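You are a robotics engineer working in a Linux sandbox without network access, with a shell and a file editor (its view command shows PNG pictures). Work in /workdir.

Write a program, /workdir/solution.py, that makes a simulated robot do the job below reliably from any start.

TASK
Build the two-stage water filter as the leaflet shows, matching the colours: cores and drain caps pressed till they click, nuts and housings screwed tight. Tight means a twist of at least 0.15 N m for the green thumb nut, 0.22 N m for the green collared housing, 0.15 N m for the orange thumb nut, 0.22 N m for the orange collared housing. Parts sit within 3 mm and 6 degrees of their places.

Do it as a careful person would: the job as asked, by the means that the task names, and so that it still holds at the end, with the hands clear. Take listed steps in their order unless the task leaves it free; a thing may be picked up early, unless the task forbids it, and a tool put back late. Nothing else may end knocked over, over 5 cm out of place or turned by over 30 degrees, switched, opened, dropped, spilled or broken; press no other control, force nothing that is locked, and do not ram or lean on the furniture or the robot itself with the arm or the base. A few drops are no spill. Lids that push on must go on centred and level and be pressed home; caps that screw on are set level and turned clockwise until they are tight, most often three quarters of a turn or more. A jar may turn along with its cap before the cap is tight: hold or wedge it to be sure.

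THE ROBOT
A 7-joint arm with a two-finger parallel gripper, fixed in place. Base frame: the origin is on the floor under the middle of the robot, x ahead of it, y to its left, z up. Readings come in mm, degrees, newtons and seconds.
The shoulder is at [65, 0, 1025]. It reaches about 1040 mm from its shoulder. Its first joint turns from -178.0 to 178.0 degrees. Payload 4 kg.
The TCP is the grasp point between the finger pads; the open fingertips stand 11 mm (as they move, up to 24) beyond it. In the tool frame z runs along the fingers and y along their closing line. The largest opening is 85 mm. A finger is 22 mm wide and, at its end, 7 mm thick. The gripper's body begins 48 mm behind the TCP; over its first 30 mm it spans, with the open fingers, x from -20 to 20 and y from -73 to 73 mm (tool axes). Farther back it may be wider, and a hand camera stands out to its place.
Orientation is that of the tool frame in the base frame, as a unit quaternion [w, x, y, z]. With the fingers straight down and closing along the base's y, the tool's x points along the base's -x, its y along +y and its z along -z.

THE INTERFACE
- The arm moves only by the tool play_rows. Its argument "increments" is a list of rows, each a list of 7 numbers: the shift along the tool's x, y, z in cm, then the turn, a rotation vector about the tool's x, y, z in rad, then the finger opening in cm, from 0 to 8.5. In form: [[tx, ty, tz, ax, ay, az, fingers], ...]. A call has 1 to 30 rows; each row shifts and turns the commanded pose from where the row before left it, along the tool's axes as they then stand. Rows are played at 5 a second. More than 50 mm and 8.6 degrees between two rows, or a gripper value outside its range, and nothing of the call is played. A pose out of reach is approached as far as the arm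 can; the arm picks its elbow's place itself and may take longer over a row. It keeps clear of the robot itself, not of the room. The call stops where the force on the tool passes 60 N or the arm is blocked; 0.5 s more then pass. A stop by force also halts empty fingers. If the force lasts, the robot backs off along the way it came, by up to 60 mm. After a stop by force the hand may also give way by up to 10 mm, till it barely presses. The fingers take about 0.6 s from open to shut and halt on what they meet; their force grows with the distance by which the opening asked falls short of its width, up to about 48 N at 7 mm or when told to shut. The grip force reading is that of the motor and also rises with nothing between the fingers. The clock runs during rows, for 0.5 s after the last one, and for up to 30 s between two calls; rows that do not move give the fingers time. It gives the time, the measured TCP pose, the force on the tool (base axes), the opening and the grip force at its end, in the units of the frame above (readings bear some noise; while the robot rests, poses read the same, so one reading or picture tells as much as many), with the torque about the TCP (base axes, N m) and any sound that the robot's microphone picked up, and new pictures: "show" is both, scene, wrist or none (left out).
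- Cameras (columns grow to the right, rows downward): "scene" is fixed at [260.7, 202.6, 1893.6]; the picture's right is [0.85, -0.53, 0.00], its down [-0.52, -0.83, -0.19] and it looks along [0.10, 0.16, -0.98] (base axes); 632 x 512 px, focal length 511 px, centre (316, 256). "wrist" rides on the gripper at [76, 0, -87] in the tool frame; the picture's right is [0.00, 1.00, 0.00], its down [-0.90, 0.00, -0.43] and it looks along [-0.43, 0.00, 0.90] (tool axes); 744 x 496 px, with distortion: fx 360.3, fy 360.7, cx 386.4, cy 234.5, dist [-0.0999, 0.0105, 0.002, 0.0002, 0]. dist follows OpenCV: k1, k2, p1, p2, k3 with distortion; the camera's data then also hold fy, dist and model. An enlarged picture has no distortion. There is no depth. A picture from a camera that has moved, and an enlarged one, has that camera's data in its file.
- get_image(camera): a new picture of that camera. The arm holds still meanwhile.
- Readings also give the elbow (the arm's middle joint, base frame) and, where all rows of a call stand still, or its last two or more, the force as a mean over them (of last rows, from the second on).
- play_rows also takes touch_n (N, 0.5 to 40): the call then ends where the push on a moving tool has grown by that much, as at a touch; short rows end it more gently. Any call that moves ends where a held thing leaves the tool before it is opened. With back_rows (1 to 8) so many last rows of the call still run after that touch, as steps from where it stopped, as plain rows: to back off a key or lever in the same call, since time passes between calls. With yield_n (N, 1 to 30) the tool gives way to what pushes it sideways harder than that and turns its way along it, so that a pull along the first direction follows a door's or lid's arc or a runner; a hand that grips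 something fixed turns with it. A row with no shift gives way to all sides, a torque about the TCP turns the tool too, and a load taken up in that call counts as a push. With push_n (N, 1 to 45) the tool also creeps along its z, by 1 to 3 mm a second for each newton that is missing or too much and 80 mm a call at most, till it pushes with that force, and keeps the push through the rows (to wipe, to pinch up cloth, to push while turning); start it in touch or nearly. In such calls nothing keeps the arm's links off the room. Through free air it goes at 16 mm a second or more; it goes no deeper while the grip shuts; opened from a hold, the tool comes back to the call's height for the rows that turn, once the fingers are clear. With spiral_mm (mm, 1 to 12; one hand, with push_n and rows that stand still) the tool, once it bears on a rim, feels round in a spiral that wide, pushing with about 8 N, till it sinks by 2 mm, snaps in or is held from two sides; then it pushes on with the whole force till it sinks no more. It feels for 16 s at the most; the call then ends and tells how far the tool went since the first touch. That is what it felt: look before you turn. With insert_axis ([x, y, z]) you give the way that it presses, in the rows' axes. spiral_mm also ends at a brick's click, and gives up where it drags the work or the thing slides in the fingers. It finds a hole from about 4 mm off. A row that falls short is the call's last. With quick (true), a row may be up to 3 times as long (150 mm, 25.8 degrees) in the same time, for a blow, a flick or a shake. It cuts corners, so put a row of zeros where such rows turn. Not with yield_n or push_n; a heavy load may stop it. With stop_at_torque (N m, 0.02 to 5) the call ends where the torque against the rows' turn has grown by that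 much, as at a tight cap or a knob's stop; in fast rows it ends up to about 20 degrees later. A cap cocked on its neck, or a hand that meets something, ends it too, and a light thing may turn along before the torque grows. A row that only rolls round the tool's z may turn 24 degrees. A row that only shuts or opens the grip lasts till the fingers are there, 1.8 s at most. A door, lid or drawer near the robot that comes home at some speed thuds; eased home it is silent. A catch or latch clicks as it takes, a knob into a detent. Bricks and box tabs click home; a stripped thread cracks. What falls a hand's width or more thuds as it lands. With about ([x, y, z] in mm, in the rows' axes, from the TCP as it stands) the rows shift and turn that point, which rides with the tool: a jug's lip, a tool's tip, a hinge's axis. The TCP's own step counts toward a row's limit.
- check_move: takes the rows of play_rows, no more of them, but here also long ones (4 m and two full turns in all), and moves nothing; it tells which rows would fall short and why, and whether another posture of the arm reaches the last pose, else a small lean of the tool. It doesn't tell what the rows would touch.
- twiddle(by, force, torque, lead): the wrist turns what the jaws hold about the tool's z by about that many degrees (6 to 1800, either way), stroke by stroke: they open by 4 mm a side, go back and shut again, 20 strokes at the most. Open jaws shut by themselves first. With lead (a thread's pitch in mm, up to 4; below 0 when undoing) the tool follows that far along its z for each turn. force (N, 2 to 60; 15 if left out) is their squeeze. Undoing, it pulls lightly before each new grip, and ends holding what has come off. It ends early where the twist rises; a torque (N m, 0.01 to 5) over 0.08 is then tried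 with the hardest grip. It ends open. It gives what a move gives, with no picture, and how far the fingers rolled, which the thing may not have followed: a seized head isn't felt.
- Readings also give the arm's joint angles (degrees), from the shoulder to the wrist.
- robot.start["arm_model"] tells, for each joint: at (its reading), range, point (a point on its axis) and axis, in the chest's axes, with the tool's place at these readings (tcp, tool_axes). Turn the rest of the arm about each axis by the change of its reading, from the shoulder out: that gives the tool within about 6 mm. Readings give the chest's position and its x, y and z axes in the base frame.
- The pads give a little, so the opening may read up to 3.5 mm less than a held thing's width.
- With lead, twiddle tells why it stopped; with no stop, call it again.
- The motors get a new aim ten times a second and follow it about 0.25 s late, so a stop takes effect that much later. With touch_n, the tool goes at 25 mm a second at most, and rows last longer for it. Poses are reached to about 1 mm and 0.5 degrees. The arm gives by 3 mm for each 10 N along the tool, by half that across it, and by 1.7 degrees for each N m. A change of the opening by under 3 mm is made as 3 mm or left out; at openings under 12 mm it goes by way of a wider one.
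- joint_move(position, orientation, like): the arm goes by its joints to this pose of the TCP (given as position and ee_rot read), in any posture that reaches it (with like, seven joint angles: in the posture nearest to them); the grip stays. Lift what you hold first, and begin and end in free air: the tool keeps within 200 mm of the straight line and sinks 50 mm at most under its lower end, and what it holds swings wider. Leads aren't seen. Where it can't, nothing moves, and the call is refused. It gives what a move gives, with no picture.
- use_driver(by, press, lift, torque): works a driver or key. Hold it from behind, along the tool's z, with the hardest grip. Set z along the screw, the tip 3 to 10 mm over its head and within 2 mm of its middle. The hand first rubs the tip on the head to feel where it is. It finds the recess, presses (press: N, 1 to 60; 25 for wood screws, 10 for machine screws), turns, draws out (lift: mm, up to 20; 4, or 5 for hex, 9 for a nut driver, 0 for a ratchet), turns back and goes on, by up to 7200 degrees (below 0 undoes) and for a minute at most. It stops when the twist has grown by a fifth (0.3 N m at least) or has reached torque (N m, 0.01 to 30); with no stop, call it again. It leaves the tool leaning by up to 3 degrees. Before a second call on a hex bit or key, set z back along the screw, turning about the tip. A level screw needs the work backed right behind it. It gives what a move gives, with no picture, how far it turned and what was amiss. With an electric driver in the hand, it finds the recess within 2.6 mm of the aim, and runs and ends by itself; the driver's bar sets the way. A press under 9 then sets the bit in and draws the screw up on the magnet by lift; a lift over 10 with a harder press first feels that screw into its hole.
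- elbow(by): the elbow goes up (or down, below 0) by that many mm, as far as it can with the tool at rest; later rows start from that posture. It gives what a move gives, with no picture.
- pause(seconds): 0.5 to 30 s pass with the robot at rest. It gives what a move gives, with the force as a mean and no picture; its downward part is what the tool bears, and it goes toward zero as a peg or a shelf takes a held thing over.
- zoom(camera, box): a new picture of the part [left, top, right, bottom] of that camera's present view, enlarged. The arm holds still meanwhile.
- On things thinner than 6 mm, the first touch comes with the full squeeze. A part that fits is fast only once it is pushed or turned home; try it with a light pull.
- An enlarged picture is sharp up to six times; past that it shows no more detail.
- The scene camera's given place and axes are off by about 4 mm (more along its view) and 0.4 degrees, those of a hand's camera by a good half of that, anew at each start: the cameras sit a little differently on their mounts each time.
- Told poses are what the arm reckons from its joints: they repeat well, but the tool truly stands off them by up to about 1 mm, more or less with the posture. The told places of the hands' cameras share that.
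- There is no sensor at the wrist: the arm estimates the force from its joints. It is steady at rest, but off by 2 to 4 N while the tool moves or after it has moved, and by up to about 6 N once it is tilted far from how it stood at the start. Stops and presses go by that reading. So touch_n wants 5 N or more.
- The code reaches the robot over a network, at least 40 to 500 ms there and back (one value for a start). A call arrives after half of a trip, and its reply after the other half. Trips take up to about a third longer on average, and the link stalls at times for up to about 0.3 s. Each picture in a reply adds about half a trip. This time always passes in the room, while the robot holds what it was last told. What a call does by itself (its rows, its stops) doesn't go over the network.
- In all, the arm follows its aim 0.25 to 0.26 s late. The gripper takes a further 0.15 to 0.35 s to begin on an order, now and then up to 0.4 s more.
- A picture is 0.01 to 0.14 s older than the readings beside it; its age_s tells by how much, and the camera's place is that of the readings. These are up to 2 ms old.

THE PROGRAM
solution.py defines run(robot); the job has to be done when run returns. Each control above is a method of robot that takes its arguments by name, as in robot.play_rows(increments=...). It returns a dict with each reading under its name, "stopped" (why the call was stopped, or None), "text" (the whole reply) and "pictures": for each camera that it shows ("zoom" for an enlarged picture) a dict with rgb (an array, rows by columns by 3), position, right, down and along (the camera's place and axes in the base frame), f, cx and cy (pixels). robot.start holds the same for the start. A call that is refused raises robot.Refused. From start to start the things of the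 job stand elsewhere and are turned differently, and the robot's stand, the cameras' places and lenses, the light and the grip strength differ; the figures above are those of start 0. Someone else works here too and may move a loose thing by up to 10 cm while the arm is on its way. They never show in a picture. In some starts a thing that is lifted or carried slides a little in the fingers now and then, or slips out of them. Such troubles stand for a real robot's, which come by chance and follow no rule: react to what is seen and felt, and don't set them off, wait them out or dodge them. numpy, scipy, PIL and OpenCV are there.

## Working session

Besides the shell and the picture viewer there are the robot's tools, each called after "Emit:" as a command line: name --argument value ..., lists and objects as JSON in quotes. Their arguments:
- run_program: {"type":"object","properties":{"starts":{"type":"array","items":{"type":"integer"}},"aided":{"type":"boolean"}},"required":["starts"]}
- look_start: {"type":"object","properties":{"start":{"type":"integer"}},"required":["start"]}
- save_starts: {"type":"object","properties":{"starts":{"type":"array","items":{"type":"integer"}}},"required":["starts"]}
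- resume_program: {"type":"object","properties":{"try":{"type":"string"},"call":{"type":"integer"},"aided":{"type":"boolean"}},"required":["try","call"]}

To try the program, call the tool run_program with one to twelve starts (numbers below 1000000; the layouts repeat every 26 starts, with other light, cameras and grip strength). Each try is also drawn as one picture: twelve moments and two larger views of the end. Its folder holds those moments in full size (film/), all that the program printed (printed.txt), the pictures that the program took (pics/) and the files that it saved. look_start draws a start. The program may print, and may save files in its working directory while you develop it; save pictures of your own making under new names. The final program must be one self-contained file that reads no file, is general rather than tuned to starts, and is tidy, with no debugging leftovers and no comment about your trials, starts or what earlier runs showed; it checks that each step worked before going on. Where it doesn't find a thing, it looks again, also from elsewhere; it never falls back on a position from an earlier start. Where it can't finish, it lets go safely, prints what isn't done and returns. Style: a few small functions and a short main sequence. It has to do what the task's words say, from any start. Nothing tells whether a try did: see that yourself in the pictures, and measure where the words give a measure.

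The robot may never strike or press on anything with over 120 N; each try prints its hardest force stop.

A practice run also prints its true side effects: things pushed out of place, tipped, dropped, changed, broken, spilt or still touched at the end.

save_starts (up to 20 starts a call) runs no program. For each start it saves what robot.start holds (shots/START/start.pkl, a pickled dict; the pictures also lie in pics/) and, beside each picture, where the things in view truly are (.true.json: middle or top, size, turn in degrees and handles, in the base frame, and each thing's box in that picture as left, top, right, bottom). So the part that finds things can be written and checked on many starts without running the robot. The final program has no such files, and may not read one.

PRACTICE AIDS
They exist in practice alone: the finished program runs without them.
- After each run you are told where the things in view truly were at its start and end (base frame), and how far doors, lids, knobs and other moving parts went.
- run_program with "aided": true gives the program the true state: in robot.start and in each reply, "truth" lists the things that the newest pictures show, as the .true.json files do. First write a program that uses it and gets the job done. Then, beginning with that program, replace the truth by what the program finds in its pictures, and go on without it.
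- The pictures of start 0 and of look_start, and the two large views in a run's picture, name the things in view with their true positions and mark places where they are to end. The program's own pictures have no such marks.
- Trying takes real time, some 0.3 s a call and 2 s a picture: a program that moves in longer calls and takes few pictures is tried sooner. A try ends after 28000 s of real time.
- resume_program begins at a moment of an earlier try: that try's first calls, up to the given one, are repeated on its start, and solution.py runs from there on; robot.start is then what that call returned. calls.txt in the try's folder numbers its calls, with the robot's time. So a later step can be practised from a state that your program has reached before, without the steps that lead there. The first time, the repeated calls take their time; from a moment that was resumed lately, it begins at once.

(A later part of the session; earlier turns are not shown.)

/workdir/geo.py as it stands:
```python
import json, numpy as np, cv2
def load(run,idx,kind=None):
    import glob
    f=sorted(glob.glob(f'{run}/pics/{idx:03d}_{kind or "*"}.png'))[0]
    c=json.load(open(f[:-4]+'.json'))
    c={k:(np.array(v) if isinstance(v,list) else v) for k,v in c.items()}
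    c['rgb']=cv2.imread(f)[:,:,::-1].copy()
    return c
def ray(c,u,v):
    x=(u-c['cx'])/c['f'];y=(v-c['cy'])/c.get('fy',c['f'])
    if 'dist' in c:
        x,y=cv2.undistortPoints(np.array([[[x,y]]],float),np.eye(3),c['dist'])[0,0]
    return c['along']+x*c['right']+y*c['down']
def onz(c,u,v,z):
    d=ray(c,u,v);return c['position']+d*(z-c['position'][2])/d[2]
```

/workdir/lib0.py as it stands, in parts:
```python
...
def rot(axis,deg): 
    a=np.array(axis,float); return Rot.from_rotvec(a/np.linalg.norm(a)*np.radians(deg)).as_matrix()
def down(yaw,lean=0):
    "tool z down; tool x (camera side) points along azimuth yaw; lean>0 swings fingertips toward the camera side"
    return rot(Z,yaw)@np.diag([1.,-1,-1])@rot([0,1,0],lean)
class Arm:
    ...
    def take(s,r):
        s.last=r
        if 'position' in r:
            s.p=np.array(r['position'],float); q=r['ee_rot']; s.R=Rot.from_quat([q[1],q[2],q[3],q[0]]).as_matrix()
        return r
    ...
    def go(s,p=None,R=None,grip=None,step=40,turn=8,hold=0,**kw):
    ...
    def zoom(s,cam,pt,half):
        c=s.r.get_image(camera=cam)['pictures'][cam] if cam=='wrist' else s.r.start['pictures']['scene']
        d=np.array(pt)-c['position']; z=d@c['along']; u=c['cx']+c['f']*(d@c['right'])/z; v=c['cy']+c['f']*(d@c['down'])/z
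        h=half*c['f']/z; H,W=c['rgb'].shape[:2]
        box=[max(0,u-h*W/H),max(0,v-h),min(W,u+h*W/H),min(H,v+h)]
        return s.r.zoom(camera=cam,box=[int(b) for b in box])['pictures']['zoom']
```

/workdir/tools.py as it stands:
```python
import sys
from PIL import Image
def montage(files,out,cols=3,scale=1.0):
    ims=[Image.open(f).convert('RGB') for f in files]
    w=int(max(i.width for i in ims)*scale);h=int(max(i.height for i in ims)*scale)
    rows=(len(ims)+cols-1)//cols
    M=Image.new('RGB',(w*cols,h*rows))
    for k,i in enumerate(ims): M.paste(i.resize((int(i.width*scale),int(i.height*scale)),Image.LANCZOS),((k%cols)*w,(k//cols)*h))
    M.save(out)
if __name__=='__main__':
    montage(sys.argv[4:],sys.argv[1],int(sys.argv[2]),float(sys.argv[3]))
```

View /tmp/a.png

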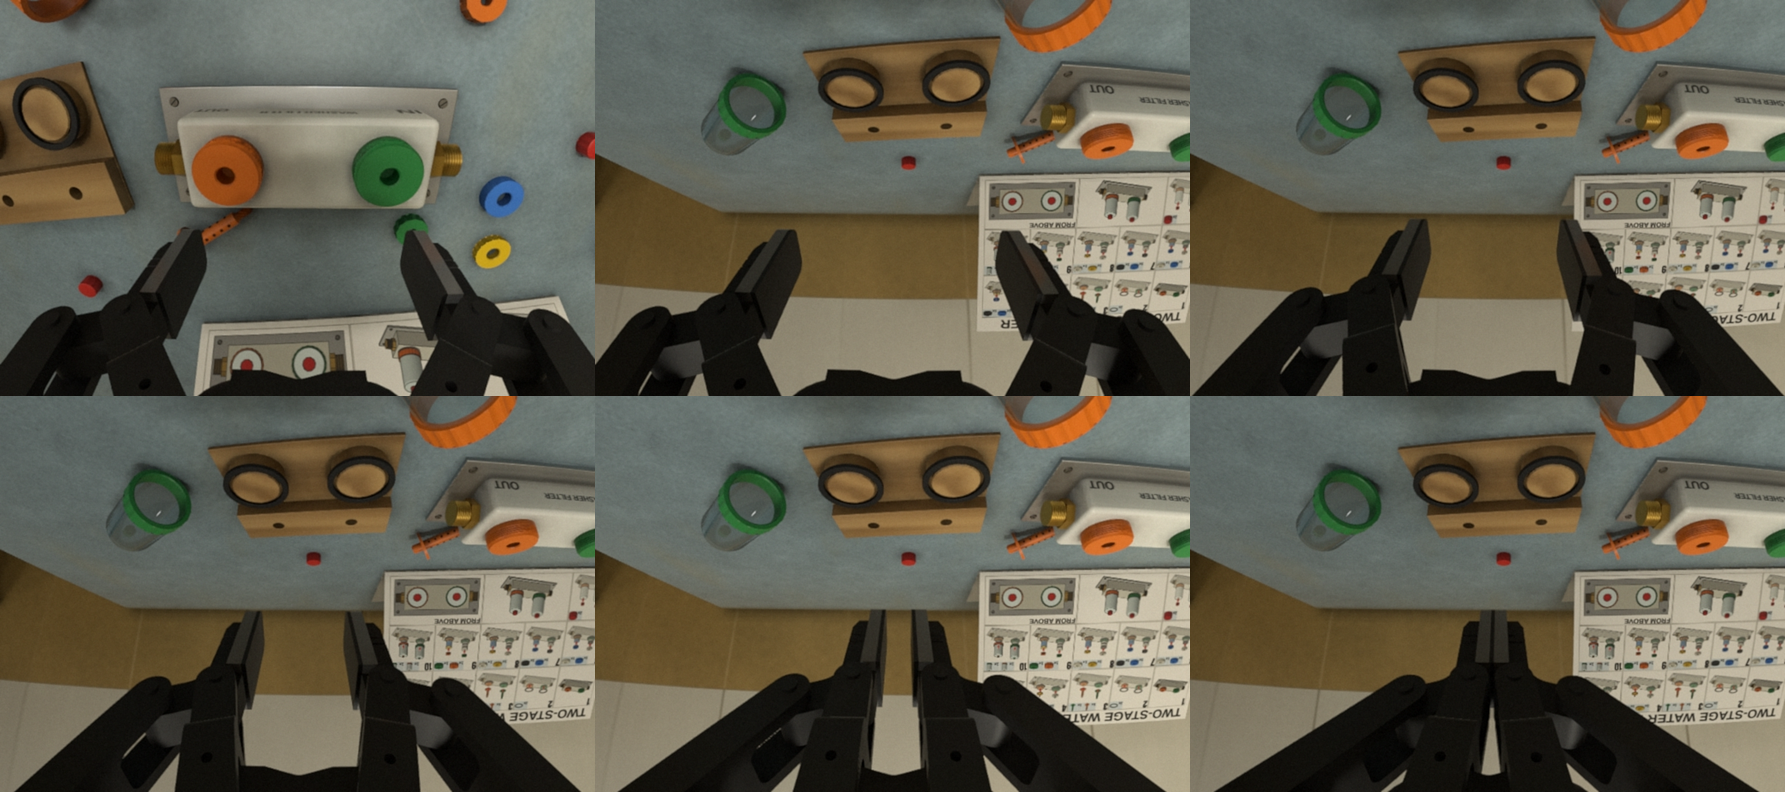

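```bash
cd /workdir; cat > exp.py <<'E'
def run(robot):
    a=Arm(robot)
    a.go([330,330,950],down(135))
    a.go([400,260,900],down(45))
    def pz(n=2):
        for i in range(n):
            r=a.take(robot.pause(seconds=.5)); print('   pause',r['position'],r['wrist_force'])
    pz(3)
    for d in ([.3,0,0],[.3,0,0],[0,.5,0],[0,-.5,0],[-1,0,0],[0,0,-1],[0,0,.4],[20,0,0],[-20,0,0]):
        a.go(a.p+d); pz(1)
    for g in (85,58,37,22,11):
        a.go([420,250,775],down(45),grip=g,hold=3)
        a.go([420,250,745],down(45),step=2,touch_n=6); print(a.p); pz(1)
        if g==37:
            a.go(a.p-[0,0,2]); pz(1); a.go(a.p-[0,0,2]); pz(1); a.go(a.p,hold=3); pz(1);a.go(a.p+[0,0,1]); pz(1)
            print(a.last['text'])
    a.go(a.p+[0,0,100],grip=85)
    def top(pt,half,yaw=45,d=150):
        R=down(yaw,25.5); cam=np.array(pt)+[0,0,d]
        p=cam-R@[76,0,-87]
        a.go([*a.p[:2],900]);a.go([*p[:2],900],R); a.go(p,R,hold=2); a.zoom('wrist',pt,half)
    top([338,336,752],36)
    top([509,168,768],55,d=200)
    top([255,398,750],24)
    top([186,502,750],24)
    top([390,567,750],24)
    top([471,536,750],24,d=180)
    top([427,620,750],24,yaw=90)
    top([768,353,754],20,yaw=25)
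E
cat lib0.py exp.py > solution.py
```

```text
(no output)
```

Emit:
run_program --starts '[0]' --aided true

```text
start 0: the program ran to its end; ended at 109 s after 87 calls; force stops 0; side effects: none; picture: runs/004_start0/film.png
truly, at the start (base frame, mm): housing seal middle [605.0, 243.0, 760.0], turned -39.0 degrees; white felt pad middle [243.0, 544.0, 745.0], turned 120.0 degrees; black carbon disc middle [223.0, 736.0, 745.0], turned -144.0 degrees; white felt pad middle [219.0, 644.0, 745.0], turned 17.0 degrees; black carbon disc middle [186.0, 502.0, 745.0], turned 137.0 degrees; white felt pad middle [255.0, 398.0, 745.0], turned -39.0 degrees; housing seal middle [677.0, 185.0, 760.0], turned -39.0 degrees; yellow strainer disc middle [70.0, 609.0, 744.0], turned -139.0 degrees; blue softener ring middle [88.0, 697.0, 746.0], turned 117.0 degrees; blue softener ring middle [319.0, 726.0, 746.0], turned -118.0 degrees; blue softener ring middle [390.0, 567.0, 746.0], turned -130.0 degrees; yellow strainer disc middle [427.0, 620.0, 744.0], turned -119.0 degrees; green core tube middle [338.0, 336.0, 752.0], turned 160.0 degrees; green thumb nut middle [471.0, 536.0, 745.0], turned -48.0 degrees; green collared housing middle [787.0, 122.0, 768.0], turned -3.0 degrees; red drain cap middle [768.0, 353.0, 747.0], turned -109.0 degrees
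truly, at the end (base frame, mm): housing seal middle [605.0, 243.0, 760.0], turned -39.0 degrees; white felt pad middle [243.0, 544.0, 745.0], turned 120.0 degrees; black carbon disc middle [223.0, 736.0, 745.0], turned -144.0 degrees; white felt pad middle [219.0, 644.0, 745.0], turned 17.0 degrees; black carbon disc middle [186.0, 502.0, 745.0], turned 137.0 degrees; white felt pad middle [255.0, 398.0, 745.0], turned -39.0 degrees; housing seal middle [677.0, 185.0, 760.0], turned -39.0 degrees; yellow strainer disc middle [70.0, 609.0, 744.0], turned -139.0 degrees; blue softener ring middle [88.0, 697.0, 746.0], turned 117.0 degrees; blue softener ring middle [319.0, 726.0, 746.0], turned -118.0 degrees; blue softener ring middle [390.0, 567.0, 746.0], turned -130.0 degrees; yellow strainer disc middle [427.0, 620.0, 744.0], turned -119.0 degrees; green core tube middle [338.0, 336.0, 752.0], turned 160.0 degrees; green thumb nut middle [471.0, 536.0, 745.0], turned -48.0 degrees; green collared housing middle [787.0, 122.0, 768.0], turned -3.0 degrees; red drain cap middle [768.0, 353.0, 747.0], turned -109.0 degrees
7, -11.6, -48.7] None t 82.3 real 0.7
go [233.2 374.8 900. ] err [-0.7  0.4  0. ] [ 0.02  0.01 -0.1 ] F [-0.3, -1.0, -0.3] gap 84.7 0.0 q [94.6, 14.8, 24.8, 129.7, 19.7, 14.6, -45.2] None t 84.0 real 0.7
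go [164. 480. 900.] err [-0.48  0.32 -0.9 ] [0.04 0.   0.09] F [-1.0, -0.8, -0.7] gap 84.7 0.0 q [95.4, 24.1, 9.4, 113.2, 29.8, 26.8, -67.2] None t 85.9 real 0.9
go [164.  480.  788.8] err [ 0.82 -0.28  0.24] [0.09 0.12 0.27] F [-0.3, 0.5, 0.1] gap 84.7 0.1 q [103.8, 39.3, 22.0, 119.0, 35.3, 6.0, -78.1] None t 87.5 real 0.7
go [164.8 479.7 900. ] err [-0.3 -0.5  0.9] [0. 0. 0.] F [-0.1, -0.4, 1.8] gap 84.7 0.0 q [93.3, 23.7, 6.8, 113.3, 31.8, 27.4, -68.7] None t 89.3 real 0.7
go [368. 545. 900.] err [-0.08  0.82 -0.7 ] [-0.29  0.1   0.27] F [-1.2, -0.2, 0.7] gap 84.7 0.1 q [61.1, 36.2, -5.4, 90.1, 22.2, 31.7, -36.1] None t 91.2 real 0.9
go [368.  545.  788.8] err [-0.18  0.02  0.14] [ 0.02 -0.1  -0.19] F [-1.2, -0.3, 0.3] gap 84.7 0.1 q [66.2, 46.3, 2.7, 95.6, 25.4, 15.4, -43.2] None t 92.8 real 0.7
go [367.8 545.  900. ] err [-0.4 -0.6  0.5] [0.06 0.15 0.03] F [-1.1, -0.4, 0.5] gap 84.7 0.1 q [61.7, 35.9, -4.6, 90.6, 21.8, 31.1, -36.6] None t 94.4 real 0.6
go [449. 514. 900.] err [ 0.02  0.72 -0.8 ] [ 0.08  0.05 -0.16] F [-1.1, 0.7, 0.4] gap 84.7 0.0 q [49.2, 38.0, -9.2, 87.2, 19.5, 31.2, -25.0] None t 95.7 real 0.6
go [449.  514.  818.8] err [ 0.52 -0.78  0.74] [ 0.02 -0.1  -0.19] F [-0.5, -0.1, 0.0] gap 84.7 0.0 q [52.0, 44.6, -4.4, 91.6, 21.8, 19.9, -28.7] None t 97.3 real 0.7
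go [449.5 513.2 900. ] err [-0.2 -0.2  0.1] [-0.04  0.1   0.01] F [-0.9, -0.8, 0.6] gap 84.7 0.1 q [49.4, 37.8, -8.8, 87.4, 19.3, 31.2, -24.8] None t 98.9 real 0.6
go [427.  588.9 900. ] err [ 0.2   0.14 -0.2 ] [-0.02 -0.39  0.24] F [-0.6, 0.1, 1.1] gap 84.7 0.0 q [33.0, 51.9, -38.9, 69.3, 21.6, 45.3, 24.1] None t 101.0 real 1.0
go [427.  588.9 788.8] err [-0.9  -0.16 -0.66] [0.08 0.03 0.25] F [-1.3, 0.2, 0.9] gap 84.7 0.0 q [34.1, 60.1, -34.7, 74.4, 24.3, 32.2, 23.7] None t 102.6 real 0.7
go [426.1 588.7 900. ] err [0.3 0.1 1.3] [-0.25 -0.03 -0.25] F [-1.3, 1.1, -0.3] gap 84.7 0.1 q [33.2, 51.8, -38.5, 69.0, 20.5, 45.6, 24.5] None t 104.2 real 0.6
go [739.8 339.8 900. ] err [-0.18 -0.14 -1.9 ] [ 0.26 -0.01  0.05] F [-1.2, -1.1, -0.1] gap 84.7 0.1 q [21.0, 52.8, -13.6, 57.8, 16.1, 45.3, -10.7] None t 107.4 real 1.5
go [739.8 339.8 792.8] err [0.12 0.16 0.04] [-0.29 -0.13 -0.08] F [-0.9, -0.9, -0.3] gap 84.7 0.0 q [22.2, 59.9, -10.5, 62.8, 17.6, 33.2, -13.1] None t 109.0 real 0.7
```

```bash
cd /workdir; head -75 runs/004_start0/printed.txt | sed 's/ q \[[^]]*\]//; s/real.*//' | cut -c1-200; P=runs/004_start0/pics; ls $P/*zoom.png; python3 tools.py /tmp/a.png 3 0.85 $P/*_zoom.png
```

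```text
go [330. 330. 950.] err [-0.4  0.8  0.8] [-0.06  0.15  0.08] F [-2.0, 0.8, 0.1] gap 85.1 0.1 None t 2.8 
go [400. 260. 900.] err [ 0.5 -0.5 -0.3] [ 0.06  0.15 -0.44] F [-0.8, 0.0, -1.9] gap 85.1 0.1 None t 5.8 
   pause [400.3, 260.0, 900.1] [-0.9, -0.1, -1.8]
   pause [400.3, 260.0, 900.0] [-0.9, 0.0, -1.8]
   pause [400.3, 260.0, 900.1] [-0.9, -0.1, -1.8]
go [400.6 260.  900.1] err [-0.3  0.   0. ] [0. 0. 0.] F [-0.9, -0.1, -1.8] gap 85.1 0.0 None t 10.0 
   pause [400.3, 260.0, 900.1] [-1.0, -0.1, -1.8]
go [400.6 260.  900.1] err [-0.3  0.   0. ] [0. 0. 0.] F [-0.9, -0.1, -1.7] gap 85.1 0.1 None t 12.0 
   pause [400.3, 260.0, 900.1] [-0.9, -0.1, -1.8]
go [400.3 260.5 900.1] err [ 0.  -0.5  0. ] [0. 0. 0.] F [-0.9, 0.0, -1.8] gap 85.1 0.0 None t 14.0 
   pause [400.6, 260.8, 900.0] [-0.6, -0.3, -1.9]
go [400.6 260.3 900. ] err [-0.6 -0.4  0.2] [0. 0. 0.] F [-0.7, 0.0, -1.3] gap 85.1 0.1 None t 15.9 
   pause [400.1, 260.0, 900.1] [-0.7, -0.1, -1.4]
go [399.1 260.  900.1] err [0.9 0.  0.1] [0. 0. 0.] F [-0.7, 0.0, -1.3] gap 85.1 0.1 None t 17.9 
   pause [400.0, 260.0, 900.2] [-0.7, 0.0, -1.2]
go [400.  260.  899.2] err [-0.1 -0.2 -0.2] [0. 0. 0.] F [-0.2, 0.0, -1.3] gap 85.1 0.0 None t 19.9 
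   pause [399.9, 259.9, 899.2] [-0.2, -0.1, -1.3]
go [399.9 259.9 899.6] err [ 0.   0.  -0.5] [0. 0. 0.] F [-0.1, 0.0, -1.3] gap 85.1 0.0 None t 21.8 
   pause [399.9, 259.9, 899.2] [-0.2, 0.0, -1.2]
go [419.9 259.9 899.2] err [-0.2 -0.7  0. ] [-0.02 -0.26 -0.  ] F [-1.4, -0.3, -1.0] gap 85.1 0.1 None t 23.8 
   pause [419.4, 259.4, 899.2] [-1.6, -0.5, -0.7]
go [399.4 259.4 899.2] err [ 0.8 -0.4 -0.1] [0. 0. 0.] F [-0.2, 0.7, -0.7] gap 85.1 0.0 None t 26.5 
   pause [400.1, 259.1, 899.1] [-0.3, 0.7, -0.6]
go [420. 250. 775.] err [ 0.2 -0.2 -0.2] [ 0.15 -0.06 -0.08] F [-0.2, 0.0, -1.7] gap 85.1 0.1 None t 29.7 
go [420. 250. 745.] err [0.5 0.1 5.8] [ 0.04 -0.11 -0.08] F [-1.1, -0.1, 1.0] gap 85.1 0.7 stopped in row 14: the force on the tool changed by as much as was asked; the commanded pose now lies on the 
[420.5 250.1 750.8]
   pause [420.4, 250.1, 750.8] [-0.9, -0.3, 0.3]
go [420. 250. 775.] err [-0.8  0.3  0.3] [-0.19  0.17  0.18] F [-0.8, 0.4, -1.1] gap 58.3 0.0 None t 35.7 
go [420. 250. 745.] err [ 0.1 -0.2 14.4] [-0.19  0.17  0.18] F [0.2, 0.0, 1.4] gap 58.3 0.0 stopped in row 11: the force on the tool changed by as much as was asked; the commanded pose now lies on the
[420.1 249.8 759.4]
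   pause [420.2, 250.0, 759.4] [0.4, 0.2, 1.0]
go [420. 250. 775.] err [ 0.2  0.4 -0.2] [ 0.3  -0.12 -0.33] F [-0.7, -0.5, -0.7] gap 37.2 0.1 None t 41.1 
go [420. 250. 745.] err [-0.3  0.  17.9] [ 0.15 -0.06 -0.08] F [-0.2, -0.9, -0.3] gap 37.2 0.4 stopped in row 9: the force on the tool changed by as much as was asked; the commanded pose now lies on t
[419.7 250.  762.9]
   pause [419.6, 250.3, 762.9] [-0.3, -0.7, -0.9]
go [419.6 250.3 760.9] err [0. 0. 2.] [ 0.    0.   -0.11] F [-1.0, -1.1, 3.1] gap 37.2 0.3 None t 45.5 
   pause [419.7, 250.3, 762.9] [-1.2, -1.1, 3.3]
go [419.7 250.3 760.9] err [0.  0.  1.9] [0. 0. 0.] F [-2.0, -1.9, 7.5] gap 37.2 0.6 None t 47.5 
   pause [419.7, 250.3, 762.8] [-2.0, -1.9, 7.8]
go [419.7 250.3 762.8] err [0. 0. 0.] [0. 0. 0.] F [-2.0, -1.8, 7.7] gap 37.6 0.3 None t 50.1 
   pause [419.7, 250.3, 762.8] [-2.1, -1.9, 7.8]
go [419.7 250.3 763.8] err [ 0.  0. -1.] [0. 0. 0.] F [-1.8, -1.5, 5.8] gap 37.2 0.4 None t 52.1 
   pause [419.7, 250.3, 762.8] [-1.8, -1.5, 5.7]
t: 53.2
position: [419.7, 250.3, 762.8]
ee_rot: [-0.001, 0.924, 0.382, 0.001]
wrist_force: [-1.8, -1.5, 5.7]
mean force: [-1.74, -1.48, 5.73]
moment: [0.08, -0.04, 0.11]
finger_gap: 37.2
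gripper_force: 0.6
joint angles: [52.6, 43.1, 26.7, 108.8, -32.1, 35.4, 39.5]
elbow: [241.1, 225.9, 1330.1]
chest position: [-0.2, -0.0, 1024.9]
chest axes: [[1.0, 0.0, 0.0001], [0.0, 1.0, 0.0001], [-0.0001, -0.0001, 1.0]]
go [420. 250. 775.] err [ 0.1  0.3 -3. ] [-0.26  0.02 -0.08] F [-1.2, -0.2, -0.3] gap 22.0 0.1 None t 54.6 
go [420. 250. 745.] err [ 0.2 -0.3 19.2] [-0.26  0.02 -0.08] F [0.0, -0.4, -0.5] gap 22.0 0.0 stopped in row 7: the force on the tool changed by as much as was asked; the commanded pose now lies on th
[420.2 249.7 764.2]
   pause [420.2, 249.9, 764.2] [0.1, -0.2, -0.9]
go [420. 250. 775.] err [ 0.   0.2 -0.3] [ 0.24 -0.27  0.39] F [-0.9, -1.5, -2.0] gap 10.8 0.1 None t 59.2 
go [420. 250. 745.] err [-0.2 -0.3 19.4] [ 0.19 -0.17  0.03] F [-0.9, -0.9, -1.1] gap 10.8 0.1 stopped in row 8: the force on the tool changed by as much as was asked; the commanded pose now lies on t
[419.8 249.7 764.4]
   pause [419.9, 250.0, 764.4] [-0.9, -0.7, -1.8]
go [419.9 250.  864.4] err [ 0.5  0.1 -0.4] [-0.19  0.17  0.  ] F [-1.6, 0.5, -1.3] gap 84.7 0.1 None t 64.3 
go [420.4 250.1 900. ] err [-0.7 -0.4  0.1] [ 0.04 -0.11 -0.  ] F [-1.4, 0.3, -0.9] gap 84.7 0.1 None t 65.2 
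go [316. 314. 900.] err [-0.18  0.22 -0.2 ] [0.13 0.16 0.02] F [-0.4, -0.2, -0.2] gap 84.7 0.1 None t 66.6 
go [316.  314.  790.8] err [ 0.22 -0.58  0.34] [0.03 0.39 0.  ] F [-0.2, -0.4, -0.4] gap 84.7 0.0 None t 68.6 
go [316.2 313.4 900. ] err [-1.1  0.8  0.5] [ 0.01 -0.39  0.09] F [-1.1, -1.2, 0.3] gap 84.7 0.1 None t 70.7 
go [487. 146. 900.] err [ 1.02 -0.88 -0.2 ] [0.04 0.   0.09] F [-1.2, 0.7, 0.0] gap 84.7 0.0 None t 72.9 
go [487.  146.  856.8] err [-0.08  0.82  0.14] [-0.06 -0.04  0.07] F [-0.7, -0.8, 0.0] gap 84.7 0.0 None t 74.4 
go [486.9 146.8 900. ] err [ 0.2 -0.2  1.1] [-0.06 -0.15 -0.03] F [0.7, 1.0, -0.3] gap 84.7 0.0 None t 75.8 
go [233. 376. 900.] err [-0.38  0.92  0.  ] [-0.02  0.   -0.18] F [-0.3, -0.3, -0.5] gap 84.7 0.1 None t 80.6 
go [233.  376.  788.8] err [ 0.22 -1.18  0.14] [ 0.04  0.15 -0.15] F [-1.2, 1.1, 0.4] gap 84.7 0.0 None t 82.3 
go [233.2 374.8 900. ] err [-0.7  0.4  0. ] [ 0.02  0.01 -0.1 ] F [-0.3, -1.0, -0.3] gap 84.7 0.0 None t 84.0 
go [164. 480. 900.] err [-0.48  0.32 -0.9 ] [0.04 0.   0.09] F [-1.0, -0.8, -0.7] gap 84.7 0.0 None t 85.9 
runs/004_start0/pics/063_zoom.png
runs/004_start0/pics/069_zoom.png
runs/004_start0/pics/076_zoom.png
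runs/004_start0/pics/082_zoom.png
runs/004_start0/pics/088_zoom.png
runs/004_start0/pics/093_zoom.png
runs/004_start0/pics/099_zoom.png
runs/004_start0/pics/105_zoom.png
```

View /tmp/a.png

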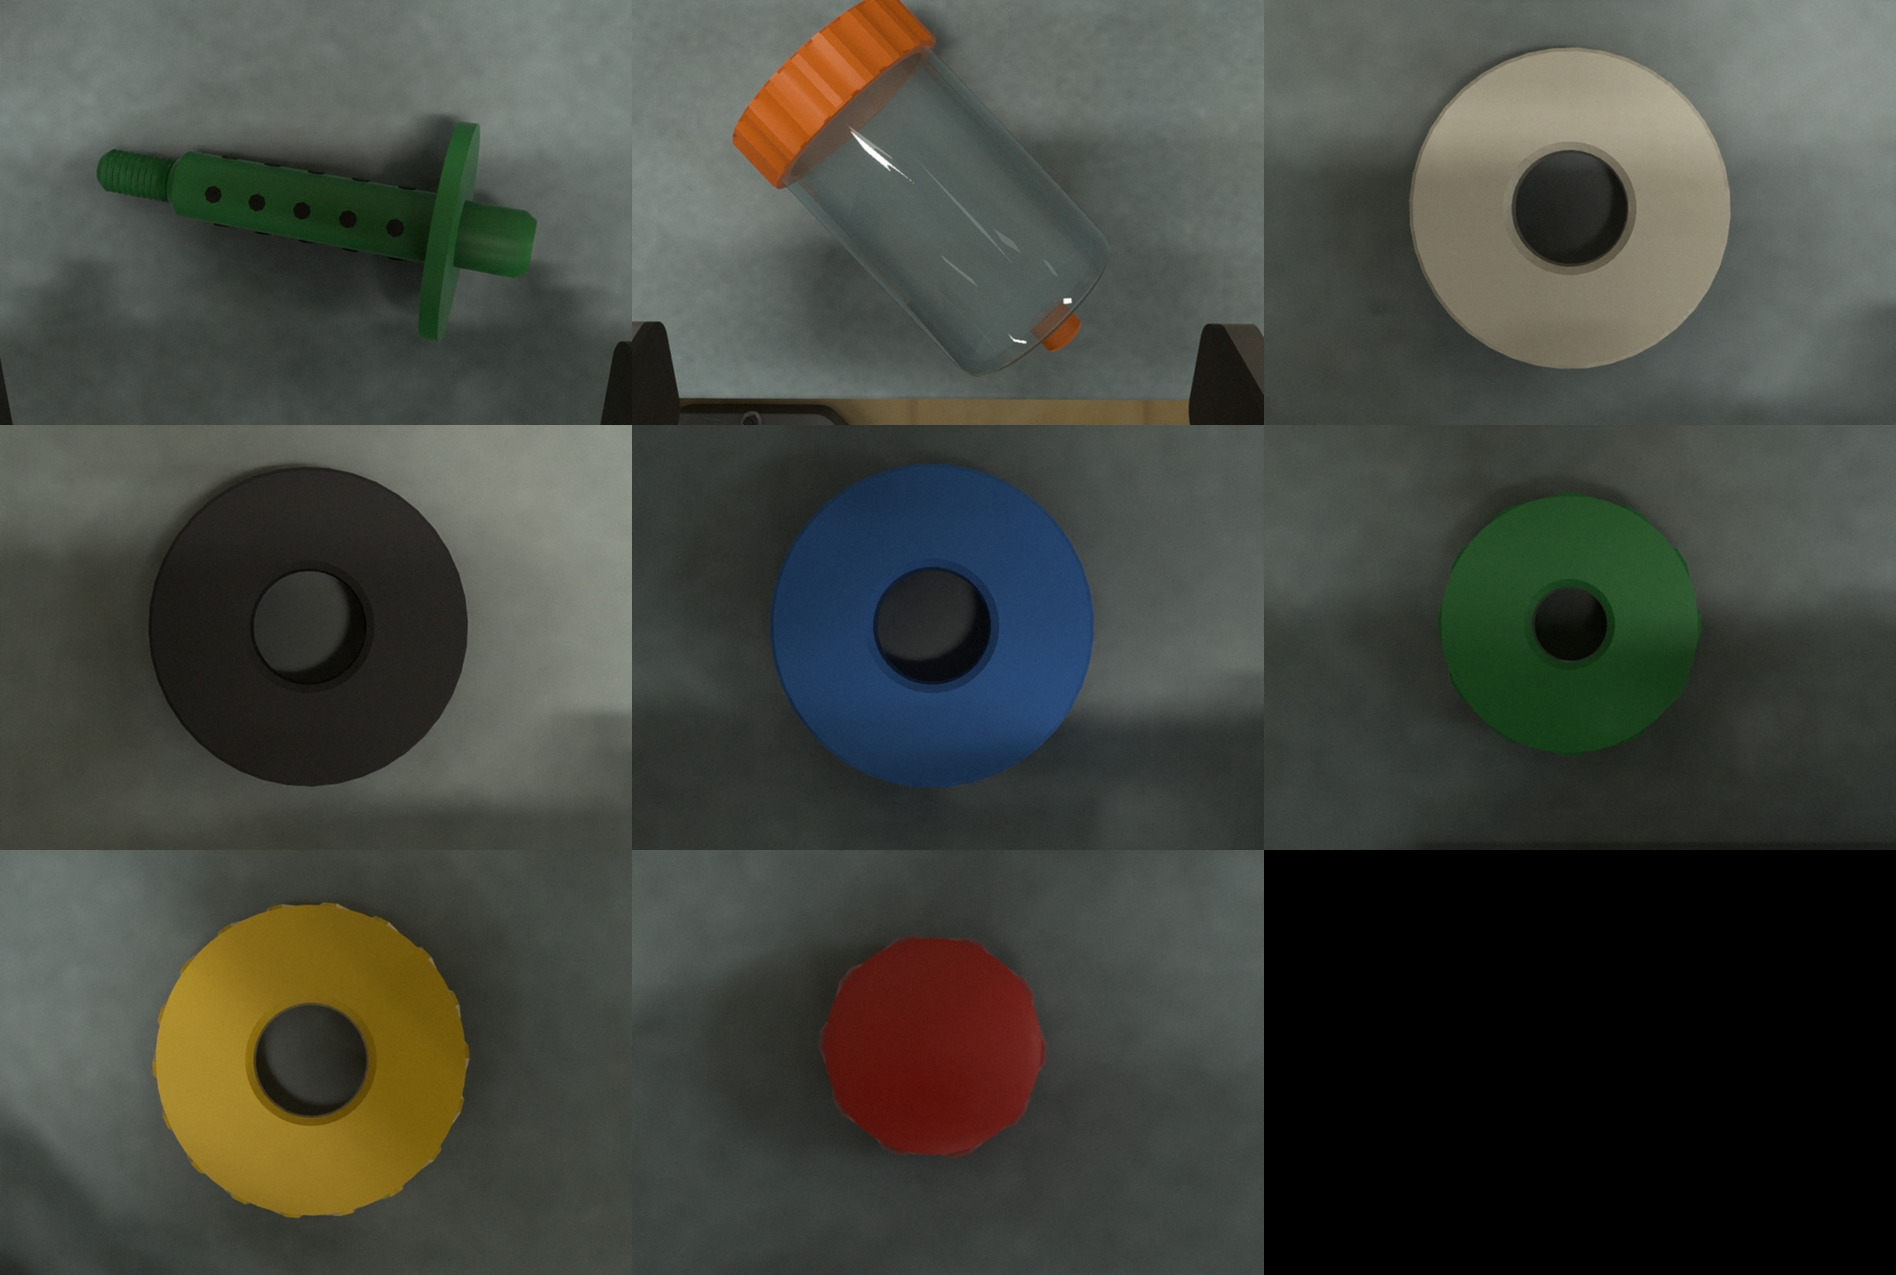

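```bash
cd /workdir; grep -m1 -o "stopped in row.*" runs/004_start0/printed.txt | cut -c1-300; python3 -c "
from geo import *
r='runs/004_start0'
s=1/0.85
def onplane(c,u,v,p,n):
    d=ray(c,u,v);return c['position']+d*((p-c['position'])@n)/(d@n)
c=load(r,63)
tip=onz(c,98*s,169*s,744.2);sp=onz(c,534*s,247*s,761)
print(tip,sp,np.linalg.norm(tip-sp))
a=(tip-sp)/np.linalg.norm(tip-sp);y=np.cross([0,0,1],a);y/=np.linalg.norm(y);n=np.cross(a,y)
for u,v in [(535,219),(528,211),(466,201),(480,125),(458,123),(437,192),(187,153),(174,160),(110,150),(98,163),(522,277),(438,340),(420,336),(180,215),(106,191),(430,260)]:
    p=onplane(c,u*s,v*s,sp,n)-sp;print((u,v),round(p@a,2),round(p@y,2))
for i,z,l in ((76,750,(1410,1730,1504,1636,1513,1628)),(82,750,(149,467,243,375,251,367)),(88,751,(771,1094,866,999,874,991)),(93,751,(1439,1701,1525,1615,1534,1607)),(99,748,(153,469,245,377,255,368)),(105,754,(820,1045,820,1045,820,1045))):
    c=load(r,i);k=(c['position'][2]-z)/c['f']*s
    print(i,[round((l[j+1]-l[j])*k,2) for j in (0,2,4)])
c=load(r,69)
P=[onz(c,(u-632)*s,v*s,z) for u,v,z in ((733,137,769),(780,187,769),(935,42,769),(788,187,768),(931,52,768),(970,373,767),(1111,247,767),(1045,340,767),(1075,312,767),(1057,351,766),(1081,325,766))]
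a=(P[5]+P[6]-P[3]-P[4]);a/=np.linalg.norm(a);y=np.cross([0,0,1],a);o=(P[3]+P[4])/2
for p in P: print(round((p-o)@a-(P[0]-o)@a,1),round((p-o)@y,1))
print(o,a)
import pickle
for i in range(13):
    c=pickle.load(open(f'shots/{i}/start.pkl','rb'))['pictures']['scene']
    j=json.load(open(f'shots/{i}/pics/000_scene.true.json'))
    se=[t['centre'] for t in j['things'] if 'seal' in t['name']]
    print(i,onz(c,c['cx'],c['cy'],740).round(),se)
"
cat > exp.py <<'E'
def run(robot):
    a=Arm(robot)
    a.go([330,330,950],down(135))
    a.go([450,260,950],down(45))
    for R,g in ((down(45,80),85),(down(45,80)@rot(Z,80),85),(down(45,80)@rot(Z,80),45),(down(45,80)@rot(Z,80),11)):
        a.go([620,420,950],R,grip=g,hold=3)
        a.zoom('scene',a.p-a.R[:,2]*130,170)
        print(a.p,a.R)
    a.go([450,260,950],down(45))
    r=a.take(robot.joint_move(position=[500,100,950],orientation=[0,1,0,0],like=[13,30,0,100,0,50,-13])); print(r['text'])
    print(robot.check_move(increments=[[40,0,0,0,0,0,5]])['text'])
    print({k:v for k,v in robot.check_move(increments=[[4,0,0,0,0,0,5]]).items()})
E
cat lib0.py exp.py > solution.py
```

```text
stopped in row 14: the force on the tool changed by as much as was asked; the commanded pose now lies on the row's line, as far along as the tool got t 33.1 real 1.6
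[315.21382538 370.26467388 744.2       ] [359.40529645 307.01302601 761.        ] 78.96769638576794
(535, 219) 0.63 -4.55
(528, 211) 1.96 -5.65
(466, 201) 12.16 -5.56
(480, 125) 12.09 -18.44
(458, 123) 15.74 -18.22
(437, 192) 17.17 -6.23
(187, 153) 62.4 -5.64
(174, 160) 64.61 -4.0
(110, 150) 77.27 -3.81
(98, 163) 79.18 -1.08
(522, 277) 1.04 5.19
(438, 340) 12.67 18.12
(420, 336) 15.73 18.07
(180, 215) 61.64 5.53
(106, 191) 76.63 3.71
(430, 260) 16.32 5.22
76 [np.float64(36.74), np.float64(15.16), np.float64(13.2)]
82 [np.float64(36.61), np.float64(15.2), np.float64(13.35)]
88 [np.float64(36.84), np.float64(15.17), np.float64(13.34)]
93 [np.float64(29.8), np.float64(10.24), np.float64(8.3)]
99 [np.float64(36.76), np.float64(15.36), np.float64(13.15)]
105 [np.float64(21.47), np.float64(21.47), np.float64(21.47)]
0.0 -27.6
18.2 -27.7
18.7 28.8
19.6 -26.3
19.7 26.3
89.3 -25.4
90.9 25.4
96.8 -4.7
96.9 6.3
101.4 -4.4
100.8 5.1
[510.0565535  202.92303445 768.        ] [-0.02334195 -0.99962677 -0.01419428]
0 [380. 393. 740.] [[605.0, 243.0, 760.0], [677.0, 185.0, 760.0]]
1 [372. 330. 740.] [[557.0, 153.0, 760.0], [619.0, 85.0, 760.0]]
2 [403. 351. 740.] [[589.0, 184.0, 760.0], [651.0, 116.0, 760.0]]
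3 [391. 417. 740.] [[607.0, 219.0, 760.0], [670.0, 152.0, 760.0]]
4 [313. 370. 740.] [[405.0, 245.0, 760.0], [459.0, 170.0, 760.0]]
5 [473. 255. 740.] [[457.0, 93.0, 760.0], [454.0, 1.0, 760.0]]
6 [397. 423. 740.] [[535.0, 228.0, 760.0], [599.0, 162.0, 760.0]]
7 [349. 423. 740.] [[471.0, 253.0, 760.0], [540.0, 193.0, 760.0]]
8 [402. 488. 740.] [[506.0, 331.0, 760.0], [571.0, 266.0, 760.0]]
9 [266. 403. 740.] [[511.0, 253.0, 760.0], [576.0, 188.0, 760.0]]
10 [485. 249. 740.] [[481.0, 20.0, 760.0], [472.0, -71.0, 760.0]]
11 [281. 477. 740.] [[420.0, 311.0, 760.0], [483.0, 243.0, 760.0]]
12 [366. 354. 740.] [[687.0, 259.0, 760.0], [720.0, 173.0, 760.0]]
```

Emit:
run_program --starts '[0]' --aided true

```text
start 0: the program ran to its end; ended at 35 s after 14 calls; force stops 0; side effects: none; picture: runs/005_start0/film.png
truly, at the start (base frame, mm): housing seal middle [605.0, 243.0, 760.0], turned -39.0 degrees; white felt pad middle [243.0, 544.0, 745.0], turned 120.0 degrees; black carbon disc middle [223.0, 736.0, 745.0], turned -144.0 degrees; white felt pad middle [219.0, 644.0, 745.0], turned 17.0 degrees; black carbon disc middle [186.0, 502.0, 745.0], turned 137.0 degrees; white felt pad middle [255.0, 398.0, 745.0], turned -39.0 degrees; housing seal middle [677.0, 185.0, 760.0], turned -39.0 degrees; yellow strainer disc middle [70.0, 609.0, 744.0], turned -139.0 degrees; blue softener ring middle [88.0, 697.0, 746.0], turned 117.0 degrees; blue softener ring middle [319.0, 726.0, 746.0], turned -118.0 degrees; blue softener ring middle [390.0, 567.0, 746.0], turned -130.0 degrees; yellow strainer disc middle [427.0, 620.0, 744.0], turned -119.0 degrees; green core tube middle [338.0, 336.0, 752.0], turned 160.0 degrees; green thumb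 nut middle [471.0, 536.0, 745.0], turned -48.0 degrees; green collared housing middle [787.0, 122.0, 768.0], turned -3.0 degrees; red drain cap middle [768.0, 353.0, 747.0], turned -109.0 degrees
truly, at the end (base frame, mm): housing seal middle [605.0, 243.0, 760.0], turned -39.0 degrees; white felt pad middle [243.0, 544.0, 745.0], turned 120.0 degrees; black carbon disc middle [223.0, 736.0, 745.0], turned -144.0 degrees; white felt pad middle [219.0, 644.0, 745.0], turned 17.0 degrees; black carbon disc middle [186.0, 502.0, 745.0], turned 137.0 degrees; white felt pad middle [255.0, 398.0, 745.0], turned -39.0 degrees; housing seal middle [677.0, 185.0, 760.0], turned -39.0 degrees; yellow strainer disc middle [70.0, 609.0, 744.0], turned -139.0 degrees; blue softener ring middle [88.0, 697.0, 746.0], turned 117.0 degrees; blue softener ring middle [319.0, 726.0, 746.0], turned -118.0 degrees; blue softener ring middle [390.0, 567.0, 746.0], turned -130.0 degrees; yellow strainer disc middle [427.0, 620.0, 744.0], turned -119.0 degrees; green core tube middle [338.0, 336.0, 752.0], turned 160.0 degrees; green thumb nut middle [471.0, 536.0, 745.0], turned -48.0 degrees; green collared housing middle [787.0, 122.0, 768.0], turned -3.0 degrees; red drain cap middle [768.0, 353.0, 747.0], turned -109.0 degrees
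s; no clear posture reaches the last pose from here)
{'stopped': None, 'text': 'every row is in reach', 'every row is in reach': '', 'truth': [{'name': 'housing seal', 'centre': [605.0, 243.0, 760.0], 'size': [58.0, 57.0, 4.0], 'yaw': -39.0, 'tilt': 0, 'foot_top_z': [758.0, 762.0]}, {'name': 'white felt pad', 'centre': [243.0, 544.0, 745.0], 'size': [37.0, 35.0, 10.0], 'yaw': 120.0, 'tilt': 0, 'foot_top_z': [740.0, 750.0]}, {'name': 'black carbon disc', 'centre': [223.0, 736.0, 745.0], 'size': [37.0, 35.0, 10.0], 'yaw': -144.0, 'tilt': 0, 'foot_top_z': [740.0, 750.0]}, {'name': 'white felt pad', 'centre': [219.0, 644.0, 745.0], 'size': [37.0, 35.0, 10.0], 'yaw': 17.0, 'tilt': 0, 'foot_top_z': [740.0, 750.0]}, {'name': 'black carbon disc', 'centre': [186.0, 502.0, 745.0], 'size': [37.0, 35.0, 10.0], 'yaw': 137.0, 'tilt': 0, 'foot_top_z': [740.0, 750.0]}, {'name': 'white felt pad', 'centre': [255.0, 398.0, 745.0], 'size': [37.0, 35.0, 10.0], 'yaw': -39.0, 'tilt': 0, 'foot_top_z': [740.0, 750.0]}, {'name': 'housing seal', 'centre': [677.0, 185.0, 760.0], 'size': [58.0, 57.0, 4.0], 'yaw': -39.0, 'tilt': 0, 'foot_top_z': [758.0, 762.0]}, {'name': 'yellow strainer disc', 'centre': [70.0, 609.0, 744.0], 'size': [37.0, 35.0, 8.0], 'yaw': -139.0, 'tilt': 0, 'foot_top_z': [740.0, 748.0]}, {'name': 'blue softener ring', 'centre': [88.0, 697.0, 746.0], 'size': [37.0, 35.0, 11.0], 'yaw': 117.0, 'tilt': 0, 'foot_top_z': [740.0, 751.0]}, {'name': 'blue softener ring', 'centre': [319.0, 726.0, 746.0], 'size': [37.0, 35.0, 11.0], 'yaw': -118.0, 'tilt': 0, 'foot_top_z': [740.0, 751.0]}, {'name': 'blue softener ring', 'centre': [390.0, 567.0, 746.0], 'size': [37.0, 35.0, 11.0], 'yaw': -130.0, 'tilt': 0, 'foot_top_z': [740.0, 751.0]}, {'name': 'yellow strainer disc', 'centre': [427.0, 620.0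, 744.0], 'size': [37.0, 35.0, 8.0], 'yaw': -119.0, 'tilt': 0, 'foot_top_z': [740.0, 748.0]}, {'name': 'green core tube', 'centre': [338.0, 336.0, 752.0], 'size': [37.0, 37.0, 78.0], 'yaw': 160.0, 'tilt': 103, 'foot_top_z': [723.0, 782.0]}, {'name': 'green thumb nut', 'centre': [471.0, 536.0, 745.0], 'size': [30.0, 29.0, 11.0], 'yaw': -48.0, 'tilt': 0, 'foot_top_z': [740.0, 751.0]}, {'name': 'green collared housing', 'centre': [787.0, 122.0, 768.0], 'size': [58.0, 58.0, 98.0], 'yaw': -3.0, 'tilt': 92, 'foot_top_z': [737.0, 798.0]}, {'name': 'red drain cap', 'centre': [768.0, 353.0, 747.0], 'size': [22.0, 22.0, 14.0], 'yaw': -109.0, 'tilt': 0, 'foot_top_z': [740.0, 754.0]}], 'pictures': {}}
```

```bash
cd /workdir; sed 's/real.*//' runs/005_start0/printed.txt | cut -c1-260 | head -40; P=runs/005_start0/pics; ls $P/*zoom.png; python3 tools.py /tmp/a.png 2 1.2 $P/*_zoom.png
```

```text
go [330. 330. 950.] err [-0.4  0.8  0.8] [-0.06  0.15  0.08] F [-2.0, 0.8, 0.1] gap 85.1 0.1 q [61.4, 21.7, 14.8, 98.5, -6.3, 60.8, 90.6] None t 2.8 
go [450. 260. 950.] err [ 0.2 -0.9 -0.4] [ 0.15 -0.06  0.03] F [-0.6, -0.5, -1.4] gap 85.1 0.1 q [58.0, 29.3, 37.7, 91.4, -19.2, 65.8, 29.1] None t 5.9 
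go [620. 420. 950.] err [-0.1  0.3  0.8] [ 0.02 -0.08 -0.35] F [-1.1, 0.6, 1.9] gap 85.1 0.0 q [-11.3, 83.1, -76.0, 114.4, -2.2, -56.3, 77.8] None t 10.4 
[619.9 420.3 950.8] [[ 1.22154344e-01  7.02763165e-01  7.00858224e-01]
 [ 1.21756148e-01 -7.11423443e-01  6.92135915e-01]
 [ 9.85014597e-01  7.86388476e-04 -1.72469200e-01]]
go [620. 420. 950.] err [ 0.  -0.3 -1.2] [0.05 0.05 0.27] F [-1.1, 1.1, 2.7] gap 85.1 0.1 q [-10.7, 109.5, -103.5, 114.2, -11.3, -60.5, 39.5] None t 13.8 
[620.  419.7 948.8] [[ 0.72103118  0.00209228  0.69289946]
 [-0.67177667 -0.24293607  0.69978437]
 [ 0.16979441 -0.97004005 -0.17375894]]
go [620. 420. 950.] err [-0.2  0.2  0. ] [ 0.05 -0.01 -0.24] F [-0.7, 0.7, 2.9] gap 45.2 0.0 q [-10.4, 109.4, -103.6, 114.4, -10.9, -61.4, 39.1] None t 16.2 
[619.8 420.2 950. ] [[ 0.71486604  0.00099957  0.69926072]
 [-0.67814975 -0.24287605  0.69363113]
 [ 0.17052701 -0.97005682 -0.17294598]]
go [620. 420. 950.] err [ 0.7 -0.7  0.2] [ 0.05 -0.01 -0.24] F [-0.7, 0.3, 2.8] gap 11.2 0.1 q [-10.5, 109.4, -103.6, 114.3, -11.0, -61.3, 39.2] None t 17.9 
[620.7 419.3 950.2] [[ 0.71486604  0.00099957  0.69926072]
 [-0.67814975 -0.24287605  0.69363113]
 [ 0.17052701 -0.97005682 -0.17294598]]
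go [450. 260. 950.] err [ 1.6 -0.7  0.7] [-0.12 -0.3   0.54] F [-0.5, 0.0, -0.2] gap 11.2 0.0 q [-6.5, 58.7, -90.4, 88.7, -121.0, -91.1, 142.9] None t 21.7 
t: 34.4
position: [500.0, 100.5, 950.2]
ee_rot: [-0.002, 1.0, 0.003, -0.001]
wrist_force: [-1.2, 0.0, -0.6]
moment: [-0.08, -0.23, 0.05]
finger_gap: 11.2
gripper_force: 0.0
joint angles: [13.5, 24.4, 1.3, 93.7, -0.8, 61.9, -11.7]
elbow: [230.1, 35.0, 1408.0]
chest position: [-0.1, 0.1, 1024.9]
chest axes: [[1.0, 0.0, 0.0], [0.0, 1.0, 0.0], [0.0, 0.0, 1.0]]
would fall short: row 1 (row 1: joint 4 at its end (1 is at the shoulder); short by 150.0 mm and 0.0 degrees; no clear posture reaches the last pose from here)
{'stopped': None, 'text': 'every row is in reach', 'every row is in reach': '', 'truth': [{'name': 'housing seal', 'centre': [605.0, 243.0, 760.0], 'size': [58.0, 57.0, 4.0], 'yaw': -39.0, 'tilt': 0, 'foot_top_z': [758.0, 762.0]}, {'name': 'white felt pad', 'c
runs/005_start0/pics/005_zoom.png
runs/005_start0/pics/008_zoom.png
runs/005_start0/pics/010_zoom.png
runs/005_start0/pics/012_zoom.png
```

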